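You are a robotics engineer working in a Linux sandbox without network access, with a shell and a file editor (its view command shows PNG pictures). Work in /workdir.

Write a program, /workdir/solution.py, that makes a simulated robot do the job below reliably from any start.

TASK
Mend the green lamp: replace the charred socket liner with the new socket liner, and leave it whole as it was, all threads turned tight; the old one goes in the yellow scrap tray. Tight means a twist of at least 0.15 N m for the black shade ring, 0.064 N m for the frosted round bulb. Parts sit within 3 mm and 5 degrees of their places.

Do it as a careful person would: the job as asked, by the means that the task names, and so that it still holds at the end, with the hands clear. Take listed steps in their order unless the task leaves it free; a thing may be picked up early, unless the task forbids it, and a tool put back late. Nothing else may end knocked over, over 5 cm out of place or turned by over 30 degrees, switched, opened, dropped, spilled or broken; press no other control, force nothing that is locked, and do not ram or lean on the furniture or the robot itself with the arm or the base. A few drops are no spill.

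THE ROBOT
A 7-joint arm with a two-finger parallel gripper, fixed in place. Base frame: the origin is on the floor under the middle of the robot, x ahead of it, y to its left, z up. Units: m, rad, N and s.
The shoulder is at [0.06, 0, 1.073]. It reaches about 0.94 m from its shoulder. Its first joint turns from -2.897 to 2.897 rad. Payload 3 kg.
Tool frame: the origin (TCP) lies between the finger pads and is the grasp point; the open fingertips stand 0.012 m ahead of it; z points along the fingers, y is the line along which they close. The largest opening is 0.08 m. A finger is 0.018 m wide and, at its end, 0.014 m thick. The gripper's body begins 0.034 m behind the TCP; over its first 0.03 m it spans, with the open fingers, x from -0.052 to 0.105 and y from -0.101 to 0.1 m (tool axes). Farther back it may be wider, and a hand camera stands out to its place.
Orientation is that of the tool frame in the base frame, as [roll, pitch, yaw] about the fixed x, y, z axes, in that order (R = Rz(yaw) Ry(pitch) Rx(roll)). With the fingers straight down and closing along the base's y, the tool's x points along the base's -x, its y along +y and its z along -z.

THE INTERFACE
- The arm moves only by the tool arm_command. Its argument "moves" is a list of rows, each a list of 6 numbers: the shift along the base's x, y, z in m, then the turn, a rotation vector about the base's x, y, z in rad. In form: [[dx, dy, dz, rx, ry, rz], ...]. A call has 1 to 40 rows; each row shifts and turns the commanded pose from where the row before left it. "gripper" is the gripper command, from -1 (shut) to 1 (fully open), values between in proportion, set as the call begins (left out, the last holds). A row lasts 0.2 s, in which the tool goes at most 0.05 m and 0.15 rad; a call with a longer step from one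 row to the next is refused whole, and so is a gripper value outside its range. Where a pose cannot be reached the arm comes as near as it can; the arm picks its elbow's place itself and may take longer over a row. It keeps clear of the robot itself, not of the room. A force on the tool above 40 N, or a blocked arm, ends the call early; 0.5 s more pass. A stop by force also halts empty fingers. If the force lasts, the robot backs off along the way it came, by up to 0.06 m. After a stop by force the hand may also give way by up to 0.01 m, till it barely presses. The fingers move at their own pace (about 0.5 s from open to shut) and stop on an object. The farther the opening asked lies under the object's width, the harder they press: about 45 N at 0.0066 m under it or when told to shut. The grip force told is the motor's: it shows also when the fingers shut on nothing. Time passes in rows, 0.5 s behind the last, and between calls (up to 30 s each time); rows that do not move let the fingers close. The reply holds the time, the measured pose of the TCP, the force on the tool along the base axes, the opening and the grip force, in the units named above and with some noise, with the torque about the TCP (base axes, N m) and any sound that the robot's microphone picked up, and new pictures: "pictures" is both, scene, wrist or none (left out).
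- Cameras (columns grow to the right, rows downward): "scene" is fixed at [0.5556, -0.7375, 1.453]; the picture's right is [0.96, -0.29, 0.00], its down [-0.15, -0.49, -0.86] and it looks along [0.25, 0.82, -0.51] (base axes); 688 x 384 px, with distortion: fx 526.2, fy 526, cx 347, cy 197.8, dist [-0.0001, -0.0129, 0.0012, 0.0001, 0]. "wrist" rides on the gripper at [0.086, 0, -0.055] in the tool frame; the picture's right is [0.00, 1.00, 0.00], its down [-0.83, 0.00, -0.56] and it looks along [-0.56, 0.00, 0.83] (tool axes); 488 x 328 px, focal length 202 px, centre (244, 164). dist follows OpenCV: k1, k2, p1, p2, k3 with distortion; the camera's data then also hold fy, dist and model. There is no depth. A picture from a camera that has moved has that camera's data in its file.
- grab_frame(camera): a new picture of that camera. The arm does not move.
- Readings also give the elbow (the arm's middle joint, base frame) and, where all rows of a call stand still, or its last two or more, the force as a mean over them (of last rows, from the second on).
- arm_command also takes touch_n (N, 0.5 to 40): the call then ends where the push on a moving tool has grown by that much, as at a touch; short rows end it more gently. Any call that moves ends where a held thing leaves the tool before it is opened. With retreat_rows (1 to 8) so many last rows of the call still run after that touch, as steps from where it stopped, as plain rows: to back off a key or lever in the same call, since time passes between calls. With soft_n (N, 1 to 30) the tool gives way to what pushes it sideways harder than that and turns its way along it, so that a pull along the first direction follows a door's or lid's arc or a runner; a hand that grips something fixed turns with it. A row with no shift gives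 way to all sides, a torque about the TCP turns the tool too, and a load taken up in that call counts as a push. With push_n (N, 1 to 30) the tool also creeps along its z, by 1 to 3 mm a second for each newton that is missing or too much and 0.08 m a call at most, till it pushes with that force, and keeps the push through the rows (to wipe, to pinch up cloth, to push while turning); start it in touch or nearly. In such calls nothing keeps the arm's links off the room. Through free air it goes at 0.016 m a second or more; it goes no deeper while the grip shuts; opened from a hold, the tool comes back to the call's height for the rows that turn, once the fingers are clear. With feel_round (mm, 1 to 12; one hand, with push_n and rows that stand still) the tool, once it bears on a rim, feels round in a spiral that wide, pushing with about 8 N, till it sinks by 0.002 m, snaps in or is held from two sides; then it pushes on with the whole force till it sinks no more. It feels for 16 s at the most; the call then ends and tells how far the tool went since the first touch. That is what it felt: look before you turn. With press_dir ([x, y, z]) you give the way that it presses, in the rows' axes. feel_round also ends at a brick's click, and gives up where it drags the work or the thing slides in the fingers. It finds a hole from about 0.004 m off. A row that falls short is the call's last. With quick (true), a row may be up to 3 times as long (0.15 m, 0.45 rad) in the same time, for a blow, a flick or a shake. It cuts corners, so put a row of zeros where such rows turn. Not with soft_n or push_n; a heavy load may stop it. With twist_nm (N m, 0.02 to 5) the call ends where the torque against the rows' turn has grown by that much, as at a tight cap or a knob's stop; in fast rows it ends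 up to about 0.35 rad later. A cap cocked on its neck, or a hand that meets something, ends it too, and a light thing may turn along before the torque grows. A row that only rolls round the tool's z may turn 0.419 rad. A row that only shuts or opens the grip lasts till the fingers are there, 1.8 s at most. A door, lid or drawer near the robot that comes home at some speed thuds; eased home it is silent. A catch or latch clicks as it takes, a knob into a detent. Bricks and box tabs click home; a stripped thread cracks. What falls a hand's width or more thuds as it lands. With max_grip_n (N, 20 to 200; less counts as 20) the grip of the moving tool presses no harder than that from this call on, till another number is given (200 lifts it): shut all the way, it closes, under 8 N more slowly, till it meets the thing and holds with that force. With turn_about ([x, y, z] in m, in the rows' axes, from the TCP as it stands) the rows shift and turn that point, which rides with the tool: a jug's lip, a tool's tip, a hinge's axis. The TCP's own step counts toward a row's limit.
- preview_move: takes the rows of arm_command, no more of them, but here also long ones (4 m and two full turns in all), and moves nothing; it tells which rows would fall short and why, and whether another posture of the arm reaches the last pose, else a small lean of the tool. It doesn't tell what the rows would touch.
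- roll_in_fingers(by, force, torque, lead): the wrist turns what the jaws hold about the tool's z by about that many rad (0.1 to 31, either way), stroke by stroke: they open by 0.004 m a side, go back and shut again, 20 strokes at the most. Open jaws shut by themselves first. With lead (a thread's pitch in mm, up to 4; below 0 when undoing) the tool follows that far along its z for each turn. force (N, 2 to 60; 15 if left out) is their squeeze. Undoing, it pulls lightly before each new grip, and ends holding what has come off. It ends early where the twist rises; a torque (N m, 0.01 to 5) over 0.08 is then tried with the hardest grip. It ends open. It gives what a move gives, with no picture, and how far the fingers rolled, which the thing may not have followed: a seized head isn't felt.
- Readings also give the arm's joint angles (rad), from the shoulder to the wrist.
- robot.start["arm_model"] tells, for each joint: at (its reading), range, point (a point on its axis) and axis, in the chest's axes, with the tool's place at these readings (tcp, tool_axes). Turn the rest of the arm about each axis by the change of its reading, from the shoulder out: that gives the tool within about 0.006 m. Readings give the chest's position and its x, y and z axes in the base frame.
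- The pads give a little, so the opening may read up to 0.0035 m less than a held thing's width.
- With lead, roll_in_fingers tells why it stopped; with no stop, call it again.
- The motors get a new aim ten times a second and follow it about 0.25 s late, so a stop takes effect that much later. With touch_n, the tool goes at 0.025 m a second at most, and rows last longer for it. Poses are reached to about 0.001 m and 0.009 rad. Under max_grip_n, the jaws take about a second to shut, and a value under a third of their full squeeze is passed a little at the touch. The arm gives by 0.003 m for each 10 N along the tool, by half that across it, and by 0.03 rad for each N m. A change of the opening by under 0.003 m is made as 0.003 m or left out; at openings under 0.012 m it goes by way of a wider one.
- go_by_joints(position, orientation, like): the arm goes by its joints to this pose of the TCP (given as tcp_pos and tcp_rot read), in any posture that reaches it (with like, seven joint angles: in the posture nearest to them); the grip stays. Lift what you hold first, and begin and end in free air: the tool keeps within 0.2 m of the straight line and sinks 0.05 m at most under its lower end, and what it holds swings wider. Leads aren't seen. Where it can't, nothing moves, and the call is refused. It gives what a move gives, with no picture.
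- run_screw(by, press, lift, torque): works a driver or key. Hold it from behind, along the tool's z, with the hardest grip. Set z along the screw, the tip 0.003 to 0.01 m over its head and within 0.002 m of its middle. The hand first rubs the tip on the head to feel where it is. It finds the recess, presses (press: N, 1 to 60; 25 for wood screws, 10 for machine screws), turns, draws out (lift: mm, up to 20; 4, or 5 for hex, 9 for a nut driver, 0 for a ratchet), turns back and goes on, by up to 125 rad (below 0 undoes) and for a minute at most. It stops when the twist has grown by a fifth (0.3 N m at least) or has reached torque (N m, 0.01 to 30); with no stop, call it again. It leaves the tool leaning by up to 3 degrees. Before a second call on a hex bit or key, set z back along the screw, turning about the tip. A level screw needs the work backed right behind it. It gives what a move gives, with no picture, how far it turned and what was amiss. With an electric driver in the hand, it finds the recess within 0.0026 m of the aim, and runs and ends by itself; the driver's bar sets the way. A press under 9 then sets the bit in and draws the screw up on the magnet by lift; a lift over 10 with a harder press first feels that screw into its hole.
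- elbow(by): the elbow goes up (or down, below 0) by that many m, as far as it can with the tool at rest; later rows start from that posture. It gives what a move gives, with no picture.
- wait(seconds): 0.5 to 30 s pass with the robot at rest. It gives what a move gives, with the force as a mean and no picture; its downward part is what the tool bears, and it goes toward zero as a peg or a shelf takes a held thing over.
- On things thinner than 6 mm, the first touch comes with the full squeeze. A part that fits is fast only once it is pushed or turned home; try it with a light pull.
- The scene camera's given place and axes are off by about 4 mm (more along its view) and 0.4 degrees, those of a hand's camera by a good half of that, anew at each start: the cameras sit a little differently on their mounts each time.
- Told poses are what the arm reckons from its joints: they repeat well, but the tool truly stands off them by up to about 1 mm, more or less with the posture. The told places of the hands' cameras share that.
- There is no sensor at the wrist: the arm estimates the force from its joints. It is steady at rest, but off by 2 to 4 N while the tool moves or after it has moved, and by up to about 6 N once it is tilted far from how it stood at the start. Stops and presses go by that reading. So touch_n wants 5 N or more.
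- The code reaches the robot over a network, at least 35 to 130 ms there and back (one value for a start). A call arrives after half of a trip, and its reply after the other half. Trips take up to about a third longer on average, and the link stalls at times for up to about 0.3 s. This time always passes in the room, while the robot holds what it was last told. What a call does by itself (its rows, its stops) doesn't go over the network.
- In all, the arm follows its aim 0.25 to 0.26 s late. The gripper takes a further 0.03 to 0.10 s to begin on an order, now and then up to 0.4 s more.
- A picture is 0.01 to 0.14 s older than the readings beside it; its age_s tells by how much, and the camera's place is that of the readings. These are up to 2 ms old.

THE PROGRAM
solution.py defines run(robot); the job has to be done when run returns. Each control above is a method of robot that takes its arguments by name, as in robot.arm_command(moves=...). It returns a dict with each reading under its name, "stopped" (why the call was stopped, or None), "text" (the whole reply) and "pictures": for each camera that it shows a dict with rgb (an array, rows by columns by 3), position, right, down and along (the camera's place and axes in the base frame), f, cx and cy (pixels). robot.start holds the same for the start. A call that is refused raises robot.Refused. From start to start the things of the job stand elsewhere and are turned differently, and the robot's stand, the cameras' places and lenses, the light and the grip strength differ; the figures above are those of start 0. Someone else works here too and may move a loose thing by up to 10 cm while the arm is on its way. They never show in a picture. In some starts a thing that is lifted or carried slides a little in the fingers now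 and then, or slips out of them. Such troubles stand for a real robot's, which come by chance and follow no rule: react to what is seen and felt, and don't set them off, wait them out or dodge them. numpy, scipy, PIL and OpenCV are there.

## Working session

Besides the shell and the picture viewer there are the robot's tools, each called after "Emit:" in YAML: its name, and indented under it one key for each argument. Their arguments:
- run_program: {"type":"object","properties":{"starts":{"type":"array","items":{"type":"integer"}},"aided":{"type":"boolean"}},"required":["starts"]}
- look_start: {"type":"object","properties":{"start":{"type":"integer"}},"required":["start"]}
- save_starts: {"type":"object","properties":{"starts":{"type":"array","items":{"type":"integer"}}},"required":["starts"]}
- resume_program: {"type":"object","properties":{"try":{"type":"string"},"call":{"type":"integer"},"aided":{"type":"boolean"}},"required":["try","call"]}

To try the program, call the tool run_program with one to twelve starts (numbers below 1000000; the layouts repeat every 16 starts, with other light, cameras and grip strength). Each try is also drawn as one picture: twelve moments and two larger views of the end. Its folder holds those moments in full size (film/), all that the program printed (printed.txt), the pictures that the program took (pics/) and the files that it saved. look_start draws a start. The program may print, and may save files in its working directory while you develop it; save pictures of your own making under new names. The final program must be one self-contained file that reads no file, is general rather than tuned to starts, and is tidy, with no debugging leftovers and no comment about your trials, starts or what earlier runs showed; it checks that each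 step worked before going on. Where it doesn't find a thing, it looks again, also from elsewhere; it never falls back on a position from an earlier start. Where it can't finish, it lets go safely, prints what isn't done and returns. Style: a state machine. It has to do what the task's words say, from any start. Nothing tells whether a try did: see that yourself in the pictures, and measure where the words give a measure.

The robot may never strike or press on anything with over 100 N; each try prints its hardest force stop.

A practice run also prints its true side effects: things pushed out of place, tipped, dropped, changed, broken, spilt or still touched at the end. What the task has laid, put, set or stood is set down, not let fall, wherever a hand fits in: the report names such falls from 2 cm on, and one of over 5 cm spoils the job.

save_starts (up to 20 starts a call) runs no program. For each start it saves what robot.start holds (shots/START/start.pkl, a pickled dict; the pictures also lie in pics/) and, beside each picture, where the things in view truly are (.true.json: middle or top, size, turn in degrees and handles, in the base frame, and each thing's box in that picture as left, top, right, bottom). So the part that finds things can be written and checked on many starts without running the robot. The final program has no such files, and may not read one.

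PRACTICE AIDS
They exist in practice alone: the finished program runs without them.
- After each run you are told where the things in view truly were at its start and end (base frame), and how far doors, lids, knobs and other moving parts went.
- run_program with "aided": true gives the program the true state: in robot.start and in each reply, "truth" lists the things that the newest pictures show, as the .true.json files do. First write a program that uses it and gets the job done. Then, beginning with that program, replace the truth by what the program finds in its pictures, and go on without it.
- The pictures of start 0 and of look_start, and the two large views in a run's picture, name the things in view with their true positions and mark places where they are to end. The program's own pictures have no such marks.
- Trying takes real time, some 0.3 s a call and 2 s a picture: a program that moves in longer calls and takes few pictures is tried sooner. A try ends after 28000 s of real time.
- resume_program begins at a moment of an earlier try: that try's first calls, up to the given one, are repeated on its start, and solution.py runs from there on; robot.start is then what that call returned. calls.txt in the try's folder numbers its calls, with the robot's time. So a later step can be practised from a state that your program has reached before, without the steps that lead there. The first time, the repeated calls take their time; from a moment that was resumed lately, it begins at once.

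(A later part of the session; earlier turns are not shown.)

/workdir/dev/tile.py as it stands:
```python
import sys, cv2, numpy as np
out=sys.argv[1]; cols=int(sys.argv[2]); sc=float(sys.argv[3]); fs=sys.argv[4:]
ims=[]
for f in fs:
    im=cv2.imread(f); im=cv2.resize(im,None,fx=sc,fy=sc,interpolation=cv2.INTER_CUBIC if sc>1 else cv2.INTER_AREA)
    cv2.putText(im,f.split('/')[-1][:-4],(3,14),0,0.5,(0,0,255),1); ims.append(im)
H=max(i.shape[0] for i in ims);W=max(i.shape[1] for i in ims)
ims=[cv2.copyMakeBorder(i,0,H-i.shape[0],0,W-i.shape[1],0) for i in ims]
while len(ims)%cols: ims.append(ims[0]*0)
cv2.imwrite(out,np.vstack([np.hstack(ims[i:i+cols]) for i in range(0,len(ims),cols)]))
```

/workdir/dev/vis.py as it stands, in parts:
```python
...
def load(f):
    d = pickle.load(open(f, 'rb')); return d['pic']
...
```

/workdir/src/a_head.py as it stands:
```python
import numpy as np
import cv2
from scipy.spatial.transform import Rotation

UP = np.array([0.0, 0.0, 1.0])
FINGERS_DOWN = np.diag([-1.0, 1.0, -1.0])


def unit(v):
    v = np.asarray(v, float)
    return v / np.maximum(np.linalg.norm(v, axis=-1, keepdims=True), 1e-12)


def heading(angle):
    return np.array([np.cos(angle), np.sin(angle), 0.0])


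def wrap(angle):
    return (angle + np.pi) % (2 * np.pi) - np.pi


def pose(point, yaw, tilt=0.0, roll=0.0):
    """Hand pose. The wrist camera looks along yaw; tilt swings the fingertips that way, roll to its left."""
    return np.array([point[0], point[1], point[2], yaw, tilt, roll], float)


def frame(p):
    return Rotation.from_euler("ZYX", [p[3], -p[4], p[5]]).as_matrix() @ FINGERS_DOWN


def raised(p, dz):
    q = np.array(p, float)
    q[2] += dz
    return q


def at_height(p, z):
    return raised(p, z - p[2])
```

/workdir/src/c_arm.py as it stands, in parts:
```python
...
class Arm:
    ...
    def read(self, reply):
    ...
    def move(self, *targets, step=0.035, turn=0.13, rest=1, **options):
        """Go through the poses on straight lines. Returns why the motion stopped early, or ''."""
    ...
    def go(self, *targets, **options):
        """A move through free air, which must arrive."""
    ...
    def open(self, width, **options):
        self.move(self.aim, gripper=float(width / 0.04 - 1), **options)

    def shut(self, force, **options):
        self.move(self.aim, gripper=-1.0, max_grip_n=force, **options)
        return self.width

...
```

```bash
cd /workdir && for s in 12 0 2 5; do echo --- $s; grep -E "fingers rolled|ring turned|bulb turned|^base|dome tilt" runs/021_start$s/log.txt | cut -c1-200; done; cat runs/021_start3/calls.txt | sed -n 60,72p; ls runs/021_start3/pics | head -5
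```

```text
--- 12
dome tilt 0.6
   t=105 [0.7425, 0.4036, 0.8885, 3.9146, -0.005, -0.0036] 0.0433 [-0.1, -0.6, -0.4] it has come off its thread and is still held ['fingers rolled: -17.453']
ring turned -0.0920000000000003 -69.0 -45.0
ring turned -0.08200000000000052 -74.0 -45.0
   t=299 [0.7422, 0.404, 0.877, 0.2846, 0.002, 0.0016] 0.0648 [-1.6, 2.2, 0.0] the twist at the wrist rose to the torque asked for ['fingers rolled: 15.394']
base [0.742 0.403 0.795] -48.0
bulb turned 0.12 -0.11999999999999966 [0.742 0.403 0.795] -48.0
bulb turned 0.12 -0.035000000000000364 [0.742 0.403 0.795] -48.0
--- 0
dome tilt 0.0
   t=106 [0.6357, 0.2968, 0.8885, 4.2196, 0.001, 0.0076] 0.043 [1.5, 1.6, 1.6] it has come off its thread and is still held ['fingers rolled: -17.802']
ring turned -0.15200000000000058 -53.0 -45.0
ring turned -0.09799999999999953 -59.0 -45.0
   t=306 [0.6367, 0.2967, 0.8771, 0.2756, -0.0, -0.0136] 0.065 [0.5, 2.2, 1.2] the twist at the wrist rose to the torque asked for ['fingers rolled: 15.481']
base [0.636 0.297 0.795] -46.0
bulb turned 0.12 -0.012999999999999456 [0.636 0.297 0.795] -46.0
bulb turned 0.12 -0.01600000000000046 [0.636 0.297 0.795] -46.0
--- 2
dome tilt 0.03
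   t=107 [0.6369, 0.3672, 0.8882, 4.3016, -0.0, 0.0016] 0.0436 [1.7, 1.6, 0.8] it has come off its thread and is still held ['fingers rolled: -17.802']
ring turned -0.3780000000000002 -66.0 -45.0
ring turned -0.018000000000000016 -67.0 -45.0
   t=295 [0.6374, 0.3671, 0.8765, 0.2876, 0.011, -0.0116] 0.066 [0.0, 0.8, 1.0] the twist at the wrist rose to the torque asked for ['fingers rolled: 15.289']
base [0.636 0.367 0.795] -46.0
bulb turned 0.12 -0.052000000000000046 [0.636 0.367 0.795] -46.0
bulb turned 0.12 -0.03699999999999992 [0.636 0.367 0.795] -46.0
--- 5
dome tilt 0.6
   t=108 [0.672, 0.4737, 0.8883, 4.2206, 0.004, 0.0106] 0.044 [0.7, -1.0, -0.7] it has come off its thread and is still held ['fingers rolled: -17.628']
ring turned -0.3490000000000001 -64.0 -45.0
ring turned -0.09600000000000042 -69.0 -45.0
   t=295 [0.6718, 0.4737, 0.8768, 0.3166, 0.003, -0.0046] 0.0666 [-0.1, -1.2, 0.2] the twist at the wrist rose to the torque asked for ['fingers rolled: 15.219']
base [0.672 0.474 0.795] -45.0
bulb turned 0.12 -0.015000000000000124 [0.672 0.474 0.795] -45.0
bulb turned 0.12 -0.04899999999999993 [0.672 0.474 0.795] -45.0
60 127.0 s arm_command
61 128.0 s arm_command
62 128.1 s grab_frame
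63 129.8 s arm_command
64 129.9 s grab_frame
65 131.7 s arm_command
66 132.8 s arm_command
67 133.8 s arm_command
68 133.9 s grab_frame
69 136.9 s arm_command
70 138.4 s wait
71 138.5 s grab_frame
72 139.7 s arm_command
000_scene.json
000_scene.png
000_wrist.json
000_wrist.png
002_wrist.json
```

```bash
cd /workdir && ls runs/003_start0 runs/004_start0 | tr '\n' ' '; cat dev/lib.py | head -70; cat dev/e1.py
```

```text
runs/003_start0: block.pkl block.png calls.txt film film.png liner0.pkl liner0.png liner1.pkl liner1.png pics printed.txt sheet0.pkl sheet0.png sheet1.pkl sheet1.png sheet2.pkl sheet2.png sheet3.pkl sheet3.png sheet4.pkl sheet4.png sheet5.pkl sheet5.png sheet6.pkl sheet6.png sheet7.pkl sheet7.png sheet8.pkl sheet8.png side.pkl side.png sides.pkl sides.png solution.py top.pkl top.png  runs/004_start0: b93.pkl b93.png b97.pkl b97.png bside.pkl bside.png calls.txt film film.png grip.pkl grip.png held.pkl held.png over.pkl over.png pics printed.txt s1.pkl s1.png s2.pkl s2.png s3.pkl s3.png side.pkl side.png solution.py top100.pkl top100.png top92.pkl top92.png top96.pkl top96.png import numpy as np, cv2, pickle, json, time
from scipy.spatial.transform import Rotation as Rot

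def rotm(rpy): return Rot.from_euler('xyz', rpy).as_matrix()
def down(yaw, tilt=0.0):
    """yaw: direction the wrist camera looks toward; tilt>0 leans the fingers toward that direction"""
    return Rot.from_euler('z', yaw).as_matrix() @ Rot.from_euler('y', -tilt).as_matrix() @ np.diag([-1., 1, -1])

class Arm:
    def __init__(s, robot):
        s.r = robot; s.last = robot.start
        s.p = np.array(robot.start['tcp_pos'], float); s.R = rotm(robot.start['tcp_rot']); s.n = 0
    def note(s, r, tag=''):
        s.last = r
        print(tag, 't=%.1f' % r['time'], r['tcp_pos'], r['tcp_rot'], 'F', r['ft_force'], 'M', r['moment'], 'w', r['gripper_width'], r['gripper_force'], (r['stopped'] or '')[:110])
        return r
    def sync(s):
        s.p = np.array(s.last['tcp_pos'], float); s.R = rotm(s.last['tcp_rot'])
    def go(s, p=None, R=None, step=0.04, rstep=0.12, hold=0, tag='go', **kw):
        p = s.p if p is None else np.array(p, float); R = s.R if R is None else R
        d = p - s.p; w = Rot.from_matrix(R @ s.R.T).as_rotvec()
        n = max(1, int(np.ceil(max(np.linalg.norm(d) / step, np.linalg.norm(w) / rstep))))
        rows = [list(d / n) + list(w / n)] * n + [[0.] * 6] * hold
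        while rows:
            r = s.r.arm_command(moves=[[float(x) for x in q] for q in rows[:40]], **kw); rows = rows[40:]
            s.note(r, tag)
            if r['stopped']:
                s.sync(); return r
        s.p = p; s.R = R
        if np.linalg.norm(np.array(r['tcp_pos']) - p) > 0.01: print('  OFF', p); s.sync()
        return r
    def yaw(s):
        q = s.last['joint angles']; R = rotm(s.last['tcp_rot'])
        y = np.arctan2(-R[1, 0], -R[0, 0]); g = q[0] + q[2] - q[6]
        return y + 2 * np.pi * np.round((g - y) / (2 * np.pi))
    def turn_to(s, yaw, dz=0, **kw):
        d = yaw - s.yaw(); n = max(1, int(np.ceil(abs(d) / 0.3)))
        r = s.note(s.r.arm_command(moves=[[0, 0, dz / n, 0, 0, float(d / n)]] * n + [[0.] * 6], **kw), 'turn'); s.sync(); return r
    def fine(s, p, R=None, tag='fine', **kw):
        R = s.R if R is None else R
        s.go(p, R, hold=1, tag=tag, **kw)
        for k in range(2):
            e = np.array(p) - s.last['tcp_pos']; w = Rot.from_matrix(R @ rotm(s.last['tcp_rot']).T).as_rotvec()
            if np.linalg.norm(e) < 0.0004 and np.linalg.norm(w) < 0.004: break
            s.note(s.r.arm_command(moves=[[float(x) for x in list(e) + list(w)], [0.] * 6]), tag + '+')
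        s.p = np.array(p, float); s.R = R
    def grip(s, g, **kw):
        return s.note(s.r.arm_command(moves=[[0.] * 6] * 2, gripper=g, **kw), 'grip')
    def truth(s, r=None, names=''):
        for t in (r or s.last).get('truth') or []:
            if 'centre' in t and any(n in t['name'] for n in names.split(',')): print('    T', t['name'], t['centre'], t.get('size'), t.get('yaw'), t.get('tilt'), t.get('foot_top_z'))
    def roll(s, **kw):
        r = s.r.roll_in_fingers(**kw); s.note(r, 'roll'); s.sync(); s.extra(r); return r
    def extra(s, r):
        x = [l for l in r['text'].split('\n') if not l.startswith(('time', 'tcp', 'ft_', 'moment', 'gripper', 'joint', 'elbow', 'chest', 'mean', 'stopped in row'))]
        if x: print('   >>', x)
    def cmd(s, tag, moves, **kw):
        r = s.note(s.r.arm_command(moves=[[float(x) for x in m] for m in moves], **kw), tag); s.extra(r); return r
    def snap(s, name, cam='wrist'):
        r = s.r.grab_frame(camera=cam)
        pic = r['pictures'][cam]
        pickle.dump({'pic': pic, 'truth': r.get('truth'), 'tcp_pos': s.last['tcp_pos'], 'tcp_rot': s.last['tcp_rot'], 'w': s.last['gripper_width']}, open(f'{name}.pkl', 'wb'))
        cv2.imwrite(f'{name}.png', pic['rgb'][:, :, ::-1])
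        return r
    def look(s, target, dist, yaw, tilt):
        R = down(yaw, tilt)
        along = R @ np.array([-0.5627, 0, 0.8267])
        cam = np.array(target) - dist * along
        return cam - R @ np.array([0.086, 0, -0.055]), R

def run(robot):
    a = Arm(robot)
    print(robot.start.get('truth'))
    BL = np.array([0.918, 0.104, 0.74]); BR = np.array([1.143, -0.246, 0.74]); TL = np.array([1.04, 0.183, 1.005])
    u = BR - BL; v = TL - BL
    yaw = np.arctan2(u[1], u[0]) + np.pi / 2
    k = 0
    for fv in (0.8, 0.5, 0.2):
        for fu in (0.17, 0.5, 0.83):
            t = BL + u * fu + v * fv
            p, R = a.look(t, 0.19, yaw, 0.45)
            a.go(p, R, hold=2); a.snap(f'sheet{k}'); k += 1
    a.go([0.6, 0.1, 1.05], down(np.pi / 4))
    L = np.array([0.636, 0.297, 0.85])
    p, R = a.look(L, 0.25, np.pi / 4, 0.6)
    a.go([p[0], p[1], 1.05]); a.go(p, R, hold=2); a.snap('side'); a.snap('sides', 'scene')
    a.go([p[0], p[1], 1.05])
    a.go([0.636, 0.297, 1.0], down(np.pi / 4), hold=2); a.snap('top')
    a.go([0.694, 0.192, 1.0], down(np.pi / 4))
    a.go([0.694, 0.192, 0.93], down(np.pi / 4), hold=2); a.snap('block')
    a.go([0.694, 0.192, 1.0], down(np.pi / 4))
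    a.go([0.552, 0.433, 1.0], down(np.pi / 4), hold=2); a.snap('liner0')
    a.go([0.552, 0.433, 0.92], down(np.pi / 4), hold=2); a.snap('liner1')
```

```bash
cd /workdir && python dev/tile.py dev/v.png 3 1.0 runs/003_start0/sheet{0,1,2,3,4,5,6,7,8}.png
```

```text
(no output)
```

View /workdir/dev/v.png

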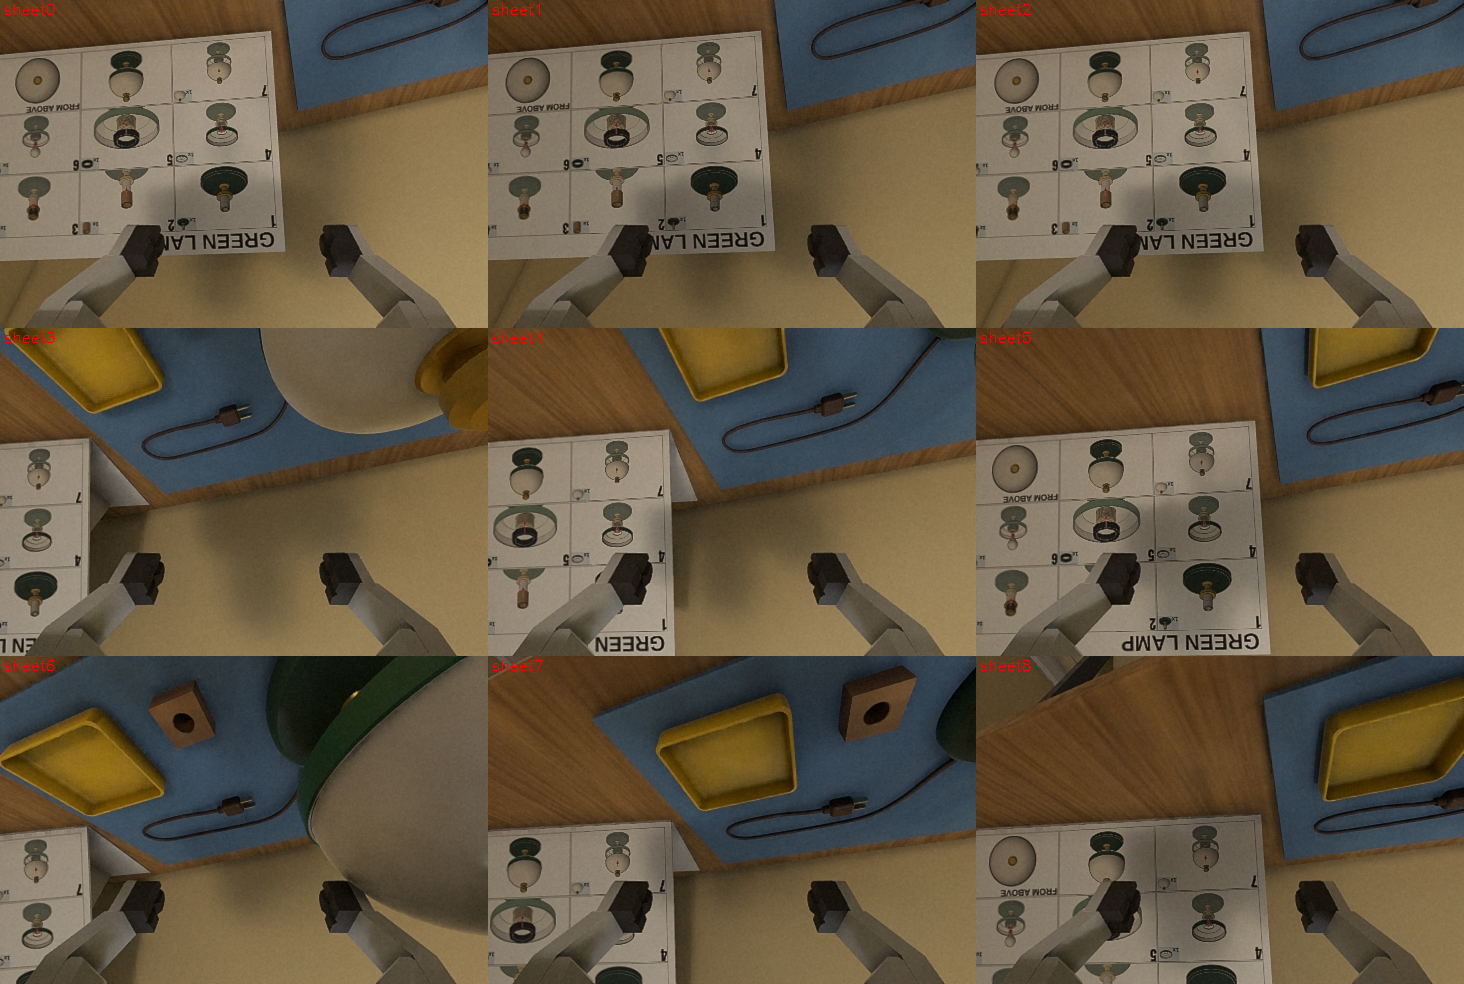

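```bash
cd /workdir && cat > dev/dbg.py <<'EOF'

import pickle
U = np.array([1, -1, 0]) / 2 ** .5; V = np.array([1, 1, 0]) / 2 ** .5
class Dbg(Arm):
    def __init__(s, robot):
        s.T = {}; s.n = 0; s.quiet = False
        if 'arm_model' not in robot.start:
            st = pickle.load(open('/workdir/shots/0/start.pkl', 'rb')); robot.start['arm_model'] = st['arm_model']
        super().__init__(robot)
    def take(s, r):
        for t in r.get('truth') or []:
            if 'centre' in t and 'size' in t: s.T[t['name']] = t
    def tr(s, k): return [t for n, t in s.T.items() if k in n][0]
    def P(s, k): return np.array(s.tr(k)['centre'])
    def show(s, tag, *ks, save=False):
        if ks or save:
            r = s.robot.grab_frame(camera='wrist'); s.take(r)
            if save:
                pickle.dump({'pic': r['pictures']['wrist'], 'truth': dict(s.T), 'at': s.at, 'w': s.width, 'tag': tag}, open('%s.pkl' % tag, 'wb'))
                cv2.imwrite('%s.png' % tag, r['pictures']['wrist']['rgb'][:, :, ::-1])
        print('%-8s t=%.1f' % (tag, s.reply['time']), np.round(s.at, 4).tolist(), 'F', s.force.tolist(), 'w', s.width, s.stopped[:50], s.heard, *['| %s %s y%s t%s' % (k, s.P(k).tolist(), s.tr(k)['yaw'], s.tr(k)['tilt']) for k in ks]); s.heard = ''
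    def wait(s, t=0.6): s.read(s.robot.wait(seconds=t))
EOF
cat > dev/mk2.sh <<'EOF'
#!/bin/sh
cd /workdir && cat src/a_head.py src/c_arm.py dev/dbg.py $1 > solution.py && python -c "import ast;ast.parse(open('solution.py').read())"
EOF
chmod +x dev/mk2.sh; cat > dev/e16.py <<'EOF'
def run(robot):
    print(sorted(robot.start.keys()))
    a = Dbg(robot); a.wait(); a.show('start', 'base', 'shell')
    for k in range(8):
        a.move(raised(a.aim, 0.001)); a.wait(); a.show('up', 'base', 'shell')
    a.move(raised(a.aim, 0.004)); a.wait(); a.show('up', 'base', 'shell', save=True)
    y = a.aim[3]
    for k in range(2):
        a.move(pose(a.aim, y + 0.15), pose(a.aim, y - 0.15), pose(a.aim, y), turn=0.15); a.wait(); a.show('twist', 'base', 'shell')
    a.move(raised(a.aim, -0.012), step=0.003); a.wait(); a.show('down', 'base', 'shell')
EOF
dev/mk2.sh dev/e16.py
```

```text
(no output)
```

Emit:
resume_program:
  try: "021_start3"
  call: 63
  aided: true

```text
start 3: the program ran to its end; ended at 161 s after 38 calls; force stops 0; side effects: lp ring is still touched; picture: runs/022_start3/film.png
truly, at the start (base frame, m): new socket liner middle [0.507, 0.429, 0.768], turned -43.0 degrees; green enamel shade middle [0.53, 0.332, 0.831], turned -45.0 degrees; opal lamp dome middle [0.53, 0.332, 0.886], turned -45.0 degrees; brass socket shell middle [0.53, 0.332, 0.825], turned -45.0 degrees; yellow scrap tray top [0.677, 0.171, 0.755], turned 45.0 degrees; yellow scrap tray middle [0.677, 0.171, 0.762], turned -45.0 degrees
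truly, at the end (base frame, m): new socket liner middle [0.507, 0.429, 0.768], turned -43.0 degrees; green enamel shade middle [0.53, 0.332, 0.832], turned -45.0 degrees; opal lamp dome middle [0.517, 0.561, 0.798], turned -29.0 degrees; brass socket shell middle [0.53, 0.332, 0.826], turned -45.0 degrees; black shade ring middle [0.53, 0.332, 0.828], turned -45.0 degrees; frosted round bulb middle [0.594, 0.234, 0.789], turned 141.0 degrees; charred socket liner middle [0.53, 0.332, 0.823], turned -45.0 degrees; yellow scrap tray top [0.677, 0.171, 0.755], turned 45.0 degrees; green lamp base middle [0.531, 0.332, 0.796], turned -45.0 degrees; lamp repair board middle [0.576, 0.392, 0.754], turned -45.0 degrees; brown lamp plug middle [0.675, 0.318, 0.758], turned 45.0 degrees; brown lamp cord middle [0.72, 0.3, 0.754]; yellow scrap tray middle [0.677, 0.171, 0.762], turned -45.0 degrees
st position', 'elbow', 'ft_force', 'gripper_force', 'gripper_width', 'joint angles', "joints allow a turn about the tool's z of", 'mean force', 'moment', 'pictures', 'stopped', 'tcp_pos', 'tcp_rot', 'text', 'time', 'truth']
start    t=131.0 [0.5298, 0.3316, 0.8332, 0.7866, -0.007, 0.0006] F [-0.2, -0.5, 1.1] w 0.0493   | base [0.53, 0.332, 0.795] y-45.0 t0 | shell [0.53, 0.332, 0.825] y-45.0 t0
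up       t=134.0 [0.5298, 0.3316, 0.8332, 0.7866, -0.007, 0.0006] F [0.1, -0.7, -2.1] w 0.0493   | base [0.53, 0.332, 0.795] y-45.0 t0 | shell [0.53, 0.332, 0.825] y-45.0 t0
up       t=136.2 [0.5298, 0.3316, 0.8333, 0.7866, -0.007, 0.0006] F [0.0, -0.6, -5.3] w 0.0493   | base [0.53, 0.332, 0.795] y-45.0 t0 | shell [0.53, 0.332, 0.825] y-45.0 t0
up       t=138.5 [0.5298, 0.3316, 0.8333, 0.7866, -0.007, 0.0006] F [0.0, -0.7, -8.4] w 0.0493   | base [0.53, 0.332, 0.795] y-45.0 t0 | shell [0.53, 0.332, 0.825] y-45.0 t0
up       t=140.7 [0.5298, 0.3316, 0.8334, 0.7866, -0.007, 0.0006] F [-0.4, -1.2, -11.4] w 0.0493   | base [0.53, 0.332, 0.795] y-45.0 t0 | shell [0.53, 0.332, 0.825] y-45.0 t0
up       t=143.0 [0.5298, 0.3315, 0.8344, 0.7866, -0.007, 0.0006] F [-1.2, -1.2, -11.8] w 0.0493   | base [0.53, 0.332, 0.796] y-45.0 t0 | shell [0.53, 0.332, 0.826] y-45.0 t0
up       t=145.4 [0.53, 0.3312, 0.8354, 0.7866, -0.007, 0.0006] F [0.2, -0.9, -15.5] w 0.0493   | base [0.53, 0.332, 0.797] y-45.0 t0 | shell [0.53, 0.332, 0.827] y-45.0 t0
up       t=147.6 [0.5299, 0.3312, 0.8367, 0.7866, -0.007, 0.0006] F [-0.3, -1.8, -14.2] w 0.0493   | base [0.53, 0.332, 0.798] y-45.0 t0 | shell [0.53, 0.332, 0.828] y-45.0 t0
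up       t=149.9 [0.5299, 0.3314, 0.8375, 0.7866, -0.007, 0.0006] F [-0.5, -1.4, -13.4] w 0.0493   | base [0.53, 0.332, 0.799] y-45.0 t0 | shell [0.53, 0.332, 0.829] y-45.0 t0
up       t=152.2 [0.5298, 0.3311, 0.8461, 0.7866, -0.007, 0.0006] F [-1.0, -1.0, -15.0] w 0.0493   | base [0.53, 0.332, 0.808] y-45.0 t0 | shell [0.53, 0.332, 0.837] y-45.0 t0
twist    t=155.1 [0.5299, 0.3309, 0.8461, 0.7876, 0.004, 0.0006] F [-1.4, -0.1, -16.8] w 0.0493   | base [0.53, 0.332, 0.808] y-45.0 t1 | shell [0.53, 0.332, 0.837] y-45.0 t1
twist    t=157.7 [0.5298, 0.3311, 0.8462, 0.7856, 0.003, -0.0016] F [-2.0, 0.6, -15.7] w 0.0493   | base [0.53, 0.332, 0.808] y-45.0 t1 | shell [0.53, 0.332, 0.838] y-45.0 t1
down     t=160.8 [0.5299, 0.3309, 0.8342, 0.7856, 0.003, -0.0016] F [-1.1, -0.5, -15.2] w 0.0493   | base [0.531, 0.332, 0.796] y-45.0 t1 | shell [0.53, 0.332, 0.826] y-45.0 t1
```

```bash
cd /workdir && cat > dev/e17.py <<'EOF'
def run(robot):
    a = Dbg(robot); a.wait(); a.show('start', 'base', 'shell'); print('grip', a.reply['gripper_force'])
    home = a.aim.copy()
    # grip the shell itself above the ring
    a.open(0.06); a.go(at_height(home, 0.8465)); a.shut(200); a.wait(); a.show('shellgrip', 'base', 'shell', save=True); print('grip', a.reply['gripper_force'])
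    for k in range(7):
        a.move(raised(a.aim, 0.001)); a.wait(); a.show('up', 'base', 'shell')
EOF
dev/mk2.sh dev/e17.py
```

```text
(no output)
```

Emit:
resume_program:
  try: "021_start3"
  call: 63
  aided: true

```text
start 3: the program ran to its end; ended at 156 s after 28 calls; force stops 0; side effects: lp shell is still touched; picture: runs/023_start3/film.png
truly, at the start (base frame, m): new socket liner middle [0.507, 0.429, 0.768], turned -43.0 degrees; green enamel shade middle [0.53, 0.332, 0.831], turned -45.0 degrees; opal lamp dome middle [0.53, 0.332, 0.886], turned -45.0 degrees; brass socket shell middle [0.53, 0.332, 0.825], turned -45.0 degrees; yellow scrap tray top [0.677, 0.171, 0.755], turned 45.0 degrees; yellow scrap tray middle [0.677, 0.171, 0.762], turned -45.0 degrees
truly, at the end (base frame, m): new socket liner middle [0.507, 0.429, 0.768], turned -43.0 degrees; green enamel shade middle [0.53, 0.332, 0.832], turned -45.0 degrees; opal lamp dome middle [0.517, 0.561, 0.798], turned -29.0 degrees; brass socket shell middle [0.53, 0.332, 0.826], turned -45.0 degrees; black shade ring middle [0.53, 0.332, 0.828], turned -45.0 degrees; frosted round bulb middle [0.594, 0.234, 0.789], turned 141.0 degrees; charred socket liner middle [0.53, 0.332, 0.824], turned -45.0 degrees; yellow scrap tray top [0.677, 0.171, 0.755], turned 45.0 degrees; green lamp base middle [0.53, 0.332, 0.796], turned -45.0 degrees; lamp repair board middle [0.576, 0.392, 0.754], turned -45.0 degrees; brown lamp plug middle [0.675, 0.318, 0.758], turned 45.0 degrees; brown lamp cord middle [0.72, 0.301, 0.754]; yellow scrap tray middle [0.677, 0.171, 0.762], turned -45.0 degrees
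start    t=131.0 [0.5298, 0.3316, 0.8332, 0.7866, -0.007, 0.0006] F [-0.2, -0.5, 1.1] w 0.0493   | base [0.53, 0.332, 0.795] y-45.0 t0 | shell [0.53, 0.332, 0.825] y-45.0 t0
grip 29.6
shellgrip t=140.2 [0.5296, 0.3315, 0.8472, 0.7866, -0.007, 0.0006] F [-0.3, -0.3, 1.3] w 0.0348   | base [0.53, 0.332, 0.795] y-45.0 t0 | shell [0.53, 0.332, 0.825] y-45.0 t0
grip 28.7
up       t=142.4 [0.5296, 0.3315, 0.8472, 0.7866, -0.007, 0.0006] F [-0.3, -0.4, 1.3] w 0.0348   | base [0.53, 0.332, 0.795] y-45.0 t0 | shell [0.53, 0.332, 0.825] y-45.0 t0
up       t=144.7 [0.5297, 0.3315, 0.8473, 0.7866, -0.007, 0.0006] F [-0.2, -0.3, -1.8] w 0.0348   | base [0.53, 0.332, 0.795] y-45.0 t0 | shell [0.53, 0.332, 0.825] y-45.0 t0
up       t=147.0 [0.5297, 0.3315, 0.8473, 0.7866, -0.007, 0.0006] F [-0.4, -0.2, -4.8] w 0.0348   | base [0.53, 0.332, 0.795] y-45.0 t0 | shell [0.53, 0.332, 0.825] y-45.0 t0
up       t=149.2 [0.5297, 0.3315, 0.8473, 0.7866, -0.007, 0.0006] F [-0.5, -0.2, -8.0] w 0.0348   | base [0.53, 0.332, 0.795] y-45.0 t0 | shell [0.53, 0.332, 0.825] y-45.0 t0
up       t=151.6 [0.5297, 0.3315, 0.8474, 0.7866, -0.007, 0.0006] F [-0.5, -0.2, -11.1] w 0.0348   | base [0.53, 0.332, 0.795] y-45.0 t0 | shell [0.53, 0.332, 0.825] y-45.0 t0
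up       t=153.8 [0.5296, 0.3315, 0.8475, 0.7866, -0.008, 0.0006] F [-0.7, -0.3, -14.2] w 0.0348   | base [0.53, 0.332, 0.795] y-45.0 t0 | shell [0.53, 0.332, 0.825] y-45.0 t0
up       t=156.1 [0.5296, 0.3313, 0.8484, 0.7866, -0.008, 0.0006] F [-0.5, -0.2, -15.4] w 0.0348   | base [0.53, 0.332, 0.796] y-45.0 t0 | shell [0.53, 0.332, 0.826] y-45.0 t0
```

```bash
cd /workdir && cat > dev/e18.py <<'EOF'
def run(robot):
    a = Dbg(robot); a.wait(); a.show('start', 'base', 'shell')
    home = a.aim.copy()
    # twist under a pull of about 7 N
    a.move(raised(home, 0.0027)); a.wait(); a.show('pull', 'base', 'shell')
    h = a.aim.copy()
    a.move(pose(h, h[3] - 0.25), turn=0.05); a.wait(); a.show('twist', 'base', 'shell', 'ring')
    # rock under the same pull
    h = a.aim.copy()
    for ang in (0.02, 0.04, 0.06):
        a.move(pose(h, h[3], ang), pose(h, h[3], -ang), h, turn=0.03); a.wait(); a.show('rock t', 'base', 'shell')
        a.move(pose(h, h[3], 0, ang), pose(h, h[3], 0, -ang), h, turn=0.03); a.wait(); a.show('rock r', 'base', 'shell')
    a.move(raised(a.aim, 0.005)); a.wait(); a.show('up', 'base', 'shell')
EOF
dev/mk2.sh dev/e18.py
```

```text
(no output)
```

Emit:
resume_program:
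  try: "021_start3"
  call: 63
  aided: true

```text
start 3: the program ran to its end; ended at 159 s after 29 calls; force stops 0; side effects: lp ring is still touched; picture: runs/024_start3/film.png
truly, at the start (base frame, m): new socket liner middle [0.507, 0.429, 0.768], turned -43.0 degrees; green enamel shade middle [0.53, 0.332, 0.831], turned -45.0 degrees; opal lamp dome middle [0.53, 0.332, 0.886], turned -45.0 degrees; brass socket shell middle [0.53, 0.332, 0.825], turned -45.0 degrees; yellow scrap tray top [0.677, 0.171, 0.755], turned 45.0 degrees; yellow scrap tray middle [0.677, 0.171, 0.762], turned -45.0 degrees
truly, at the end (base frame, m): new socket liner middle [0.507, 0.429, 0.768], turned -43.0 degrees; green enamel shade middle [0.53, 0.332, 0.839], turned -52.0 degrees; opal lamp dome middle [0.517, 0.561, 0.798], turned -29.0 degrees; brass socket shell middle [0.53, 0.332, 0.832], turned -52.0 degrees; black shade ring middle [0.53, 0.332, 0.834], turned -59.0 degrees; frosted round bulb middle [0.594, 0.234, 0.789], turned 141.0 degrees; charred socket liner middle [0.53, 0.332, 0.822], turned -50.0 degrees; yellow scrap tray top [0.677, 0.171, 0.755], turned 45.0 degrees; green lamp base middle [0.53, 0.332, 0.795], turned -46.0 degrees; lamp repair board middle [0.576, 0.392, 0.754], turned -45.0 degrees; brown lamp plug middle [0.675, 0.318, 0.758], turned 45.0 degrees; brown lamp cord middle [0.72, 0.301, 0.754]; yellow scrap tray middle [0.677, 0.171, 0.762], turned -45.0 degrees
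start    t=131.0 [0.5298, 0.3316, 0.8332, 0.7866, -0.007, 0.0006] F [-0.2, -0.5, 1.1] w 0.0493   | base [0.53, 0.332, 0.795] y-45.0 t0 | shell [0.53, 0.332, 0.825] y-45.0 t0
pull     t=133.2 [0.5298, 0.3316, 0.8333, 0.7866, -0.007, 0.0006] F [1.8, 0.8, -5.6] w 0.0493   | base [0.53, 0.332, 0.795] y-45.0 t0 | shell [0.53, 0.332, 0.825] y-45.0 t0
twist    t=136.5 [0.5294, 0.3313, 0.8333, 0.5416, -0.002, -0.0016] F [-2.8, -1.0, -8.8] w 0.0493   | base [0.53, 0.332, 0.795] y-46.0 t0 | shell [0.53, 0.332, 0.825] y-52.0 t0 | ring [0.53, 0.332, 0.827] y-59.0 t0
rock t   t=139.3 [0.5294, 0.3313, 0.8334, 0.5406, 0.003, -0.0004] F [-0.8, -0.2, -9.3] w 0.0493   | base [0.53, 0.332, 0.795] y-46.0 t0 | shell [0.53, 0.332, 0.825] y-52.0 t0
rock r   t=142.2 [0.5295, 0.3317, 0.8357, 0.5406, 0.003, -0.0004] F [0.1, -0.9, -0.1] w 0.0493  heard: pop | base [0.53, 0.332, 0.795] y-46.0 t0 | shell [0.53, 0.332, 0.827] y-52.0 t0
rock t   t=145.6 [0.5296, 0.3318, 0.8358, 0.5416, -0.0, -0.0004] F [-1.5, -1.1, -1.7] w 0.0493   | base [0.53, 0.332, 0.795] y-46.0 t0 | shell [0.53, 0.332, 0.827] y-52.0 t1
rock r   t=149.1 [0.5296, 0.3318, 0.8355, 0.5416, -0.0, -0.0036] F [-0.6, -1.0, 0.1] w 0.0493   | base [0.53, 0.332, 0.795] y-46.0 t0 | shell [0.53, 0.332, 0.827] y-52.0 t1
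rock t   t=153.0 [0.5297, 0.3317, 0.836, 0.5416, 0.004, 0.0036] F [-0.4, -0.9, -0.1] w 0.0493   | base [0.53, 0.332, 0.795] y-46.0 t0 | shell [0.53, 0.332, 0.827] y-52.0 t0
rock r   t=156.7 [0.5296, 0.3313, 0.8358, 0.5416, 0.004, -0.0016] F [-0.6, -0.8, -1.5] w 0.0493   | base [0.53, 0.332, 0.795] y-46.0 t0 | shell [0.53, 0.332, 0.827] y-52.0 t0
up       t=158.9 [0.5297, 0.3312, 0.8409, 0.5416, 0.004, -0.0016] F [-0.7, -0.7, -0.9] w 0.0493   | base [0.53, 0.332, 0.795] y-46.0 t0 | shell [0.53, 0.332, 0.832] y-52.0 t0
```

```bash
cd /workdir && cat > dev/e19.py <<'EOF'
def run(robot):
    a = Dbg(robot); a.wait(); a.show('start', 'base', 'shell')
    home = a.aim.copy()
    for dz in (0.001, 0.002, 0.003):
        a.move(raised(home, dz)); a.wait(); a.show('pull %.3f' % dz)
        h = a.aim.copy()
        for ang in (0.01, 0.02, 0.03):
            for sg in (1, -1):
                a.move(pose(h, h[3], 0, sg * ang), turn=0.03); m = a.reply['moment']; pop = 'pop' in a.heard
                a.show('r %.2f' % (sg * ang), 'base'); print('      M', m)
                if pop: return
        a.move(h)
EOF
dev/mk2.sh dev/e19.py
```

```text
(no output)
```

Emit:
resume_program:
  try: "021_start3"
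  call: 63
  aided: true

```text
start 3: the program ran to its end; ended at 137 s after 10 calls; force stops 0; side effects: lp ring is still touched; picture: runs/025_start3/film.png
truly, at the start (base frame, m): new socket liner middle [0.507, 0.429, 0.768], turned -43.0 degrees; green enamel shade middle [0.53, 0.332, 0.831], turned -45.0 degrees; opal lamp dome middle [0.53, 0.332, 0.886], turned -45.0 degrees; brass socket shell middle [0.53, 0.332, 0.825], turned -45.0 degrees; yellow scrap tray top [0.677, 0.171, 0.755], turned 45.0 degrees; yellow scrap tray middle [0.677, 0.171, 0.762], turned -45.0 degrees
truly, at the end (base frame, m): new socket liner middle [0.507, 0.429, 0.768], turned -43.0 degrees; green enamel shade middle [0.53, 0.332, 0.833], turned -45.0 degrees; opal lamp dome middle [0.517, 0.561, 0.798], turned -29.0 degrees; brass socket shell middle [0.53, 0.332, 0.827], turned -45.0 degrees; black shade ring middle [0.53, 0.332, 0.829], turned -45.0 degrees; frosted round bulb middle [0.594, 0.234, 0.789], turned 141.0 degrees; charred socket liner middle [0.53, 0.332, 0.822], turned -45.0 degrees; yellow scrap tray top [0.677, 0.171, 0.755], turned 45.0 degrees; green lamp base middle [0.53, 0.332, 0.795], turned -45.0 degrees; lamp repair board middle [0.576, 0.392, 0.754], turned -45.0 degrees; brown lamp plug middle [0.675, 0.318, 0.758], turned 45.0 degrees; brown lamp cord middle [0.72, 0.301, 0.754]; yellow scrap tray middle [0.677, 0.171, 0.762], turned -45.0 degrees
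start    t=131.0 [0.5298, 0.3316, 0.8332, 0.7866, -0.007, 0.0006] F [-0.2, -0.5, 1.1] w 0.0493   | base [0.53, 0.332, 0.795] y-45.0 t0 | shell [0.53, 0.332, 0.825] y-45.0 t0
pull 0.001 t=134.0 [0.5298, 0.3316, 0.8332, 0.7866, -0.007, 0.0006] F [0.1, -0.7, -2.1] w 0.0493  
r 0.01   t=135.0 [0.5298, 0.3316, 0.8333, 0.7866, -0.0, 0.0026] F [0.9, -0.5, -3.0] w 0.0493   | base [0.53, 0.332, 0.795] y-45.0 t0
      M [-0.11, 0.04, -0.02]
r -0.01  t=136.0 [0.5298, 0.3316, 0.8333, 0.7866, 0.003, -0.0016] F [-0.1, -0.9, -2.4] w 0.0493   | base [0.53, 0.332, 0.795] y-45.0 t0
      M [0.07, 0.18, -0.07]
r 0.02   t=137.2 [0.5303, 0.3316, 0.8359, 0.7886, 0.006, 0.0176] F [-1.5, -1.7, -1.5] w 0.0493  heard: pop | base [0.53, 0.332, 0.795] y-45.0 t0
      M [0.15, -0.07, 0.12]
```

```bash
cd /workdir && cat > dev/pk.py <<'EOF'
import sys, glob, pickle, cv2, numpy as np
def find(run, tag):
    fs = sorted(glob.glob('/workdir/runs/%s/*_%s.pkl' % (run, tag)) + glob.glob('/workdir/runs/%s/%s.pkl' % (run, tag)))
    return fs
def sheet(ims, cols, out='/workdir/dev/v.png'):
    ims = list(ims); H = max(i.shape[0] for i in ims); W = max(i.shape[1] for i in ims)
    ims = [cv2.copyMakeBorder(i, 0, H - i.shape[0], 0, W - i.shape[1], 0) for i in ims]
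    while len(ims) % cols: ims.append(ims[0] * 0)
    cv2.imwrite(out, np.vstack([np.hstack(ims[i:i + cols]) for i in range(0, len(ims), cols)]))
if __name__ == '__main__':
    run = sys.argv[1]; ims = []
    for tag in sys.argv[2:]:
        for f in find(run, tag)[:1]:
            im = cv2.convertScaleAbs(pickle.load(open(f, 'rb'))['pic']['rgb'][:, :, ::-1], alpha=1.3)
            cv2.putText(im, tag, (3, 14), 0, 0.5, (0, 0, 255), 1); ims.append(im)
    sheet(ims, 3)
EOF
python dev/pk.py 021_start2 over cal calt dome_hover dome_grip dome_there dome_left bulb_hover bulb_up bulb_there bulb_left unit_hover
```

```text
(no output)
```

View /workdir/dev/v.png

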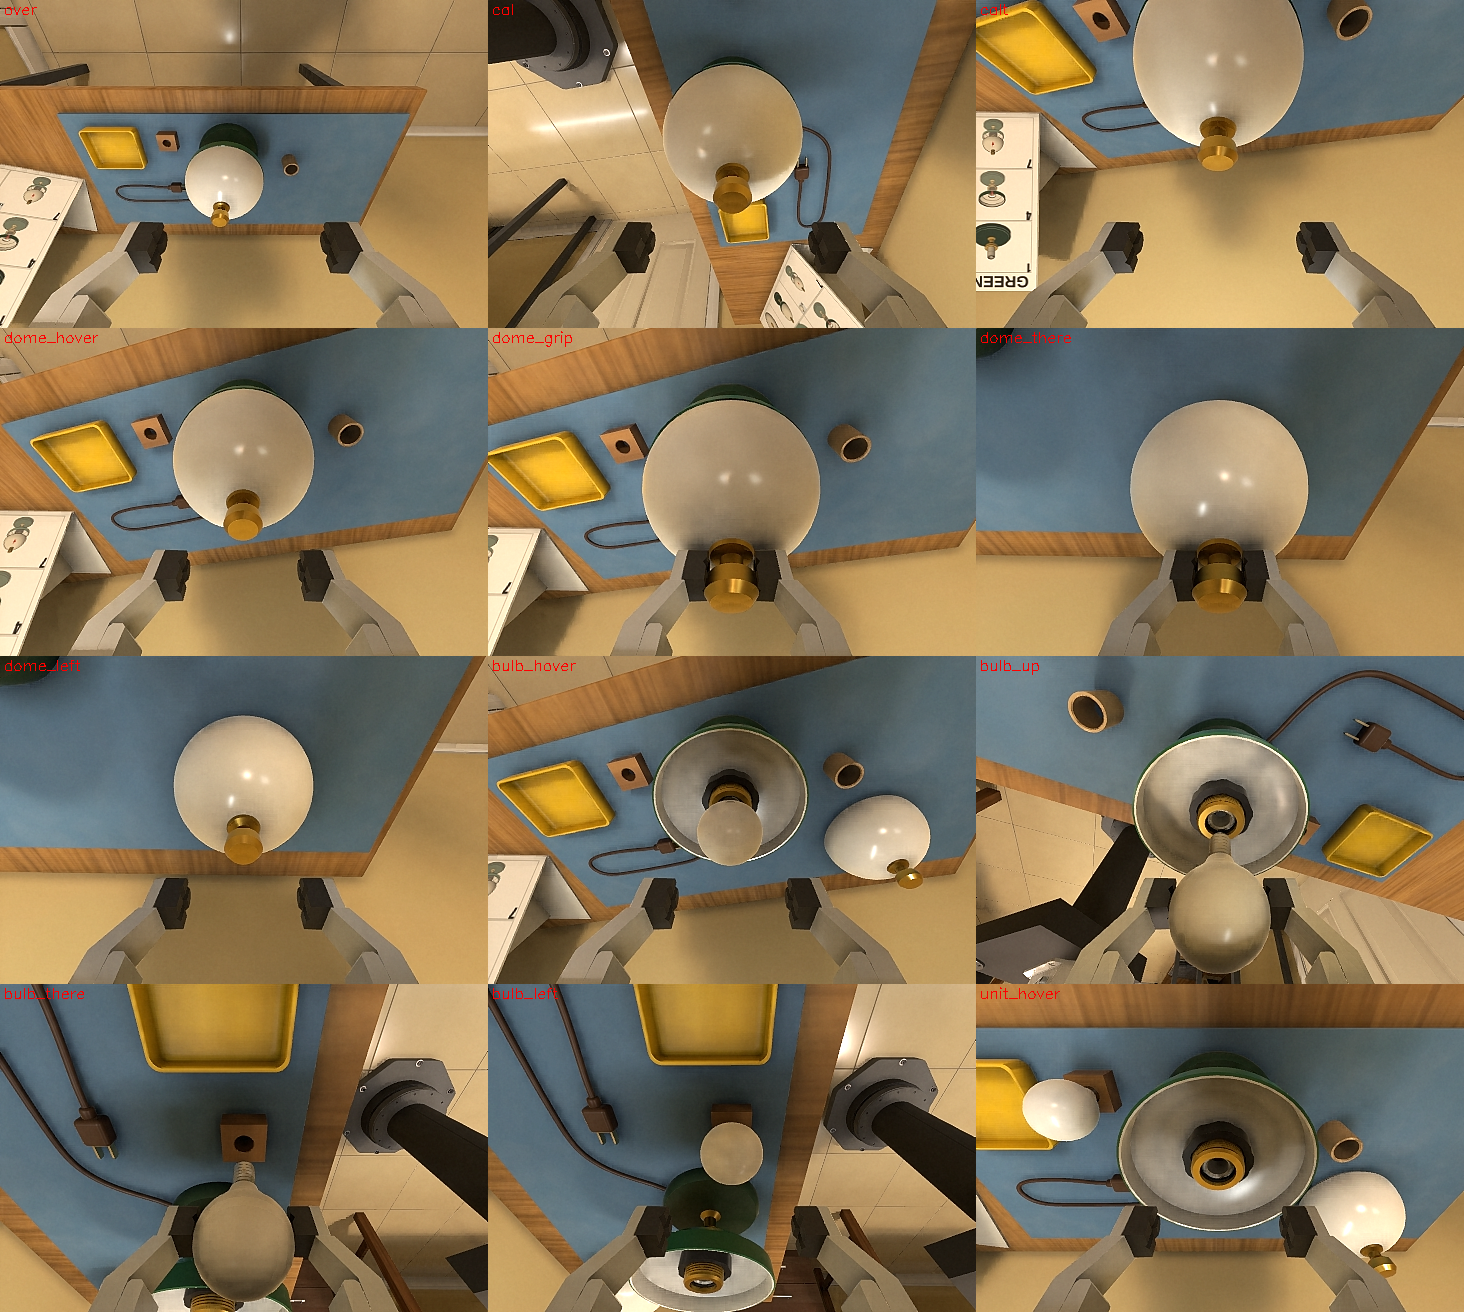

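```bash
cd /workdir && python dev/pk.py 021_start5 unit_up unit_left old_hover old_up old_left core new_hover2 new_up new_there new_left unit2_there bulb2_there
```

```text
(no output)
```

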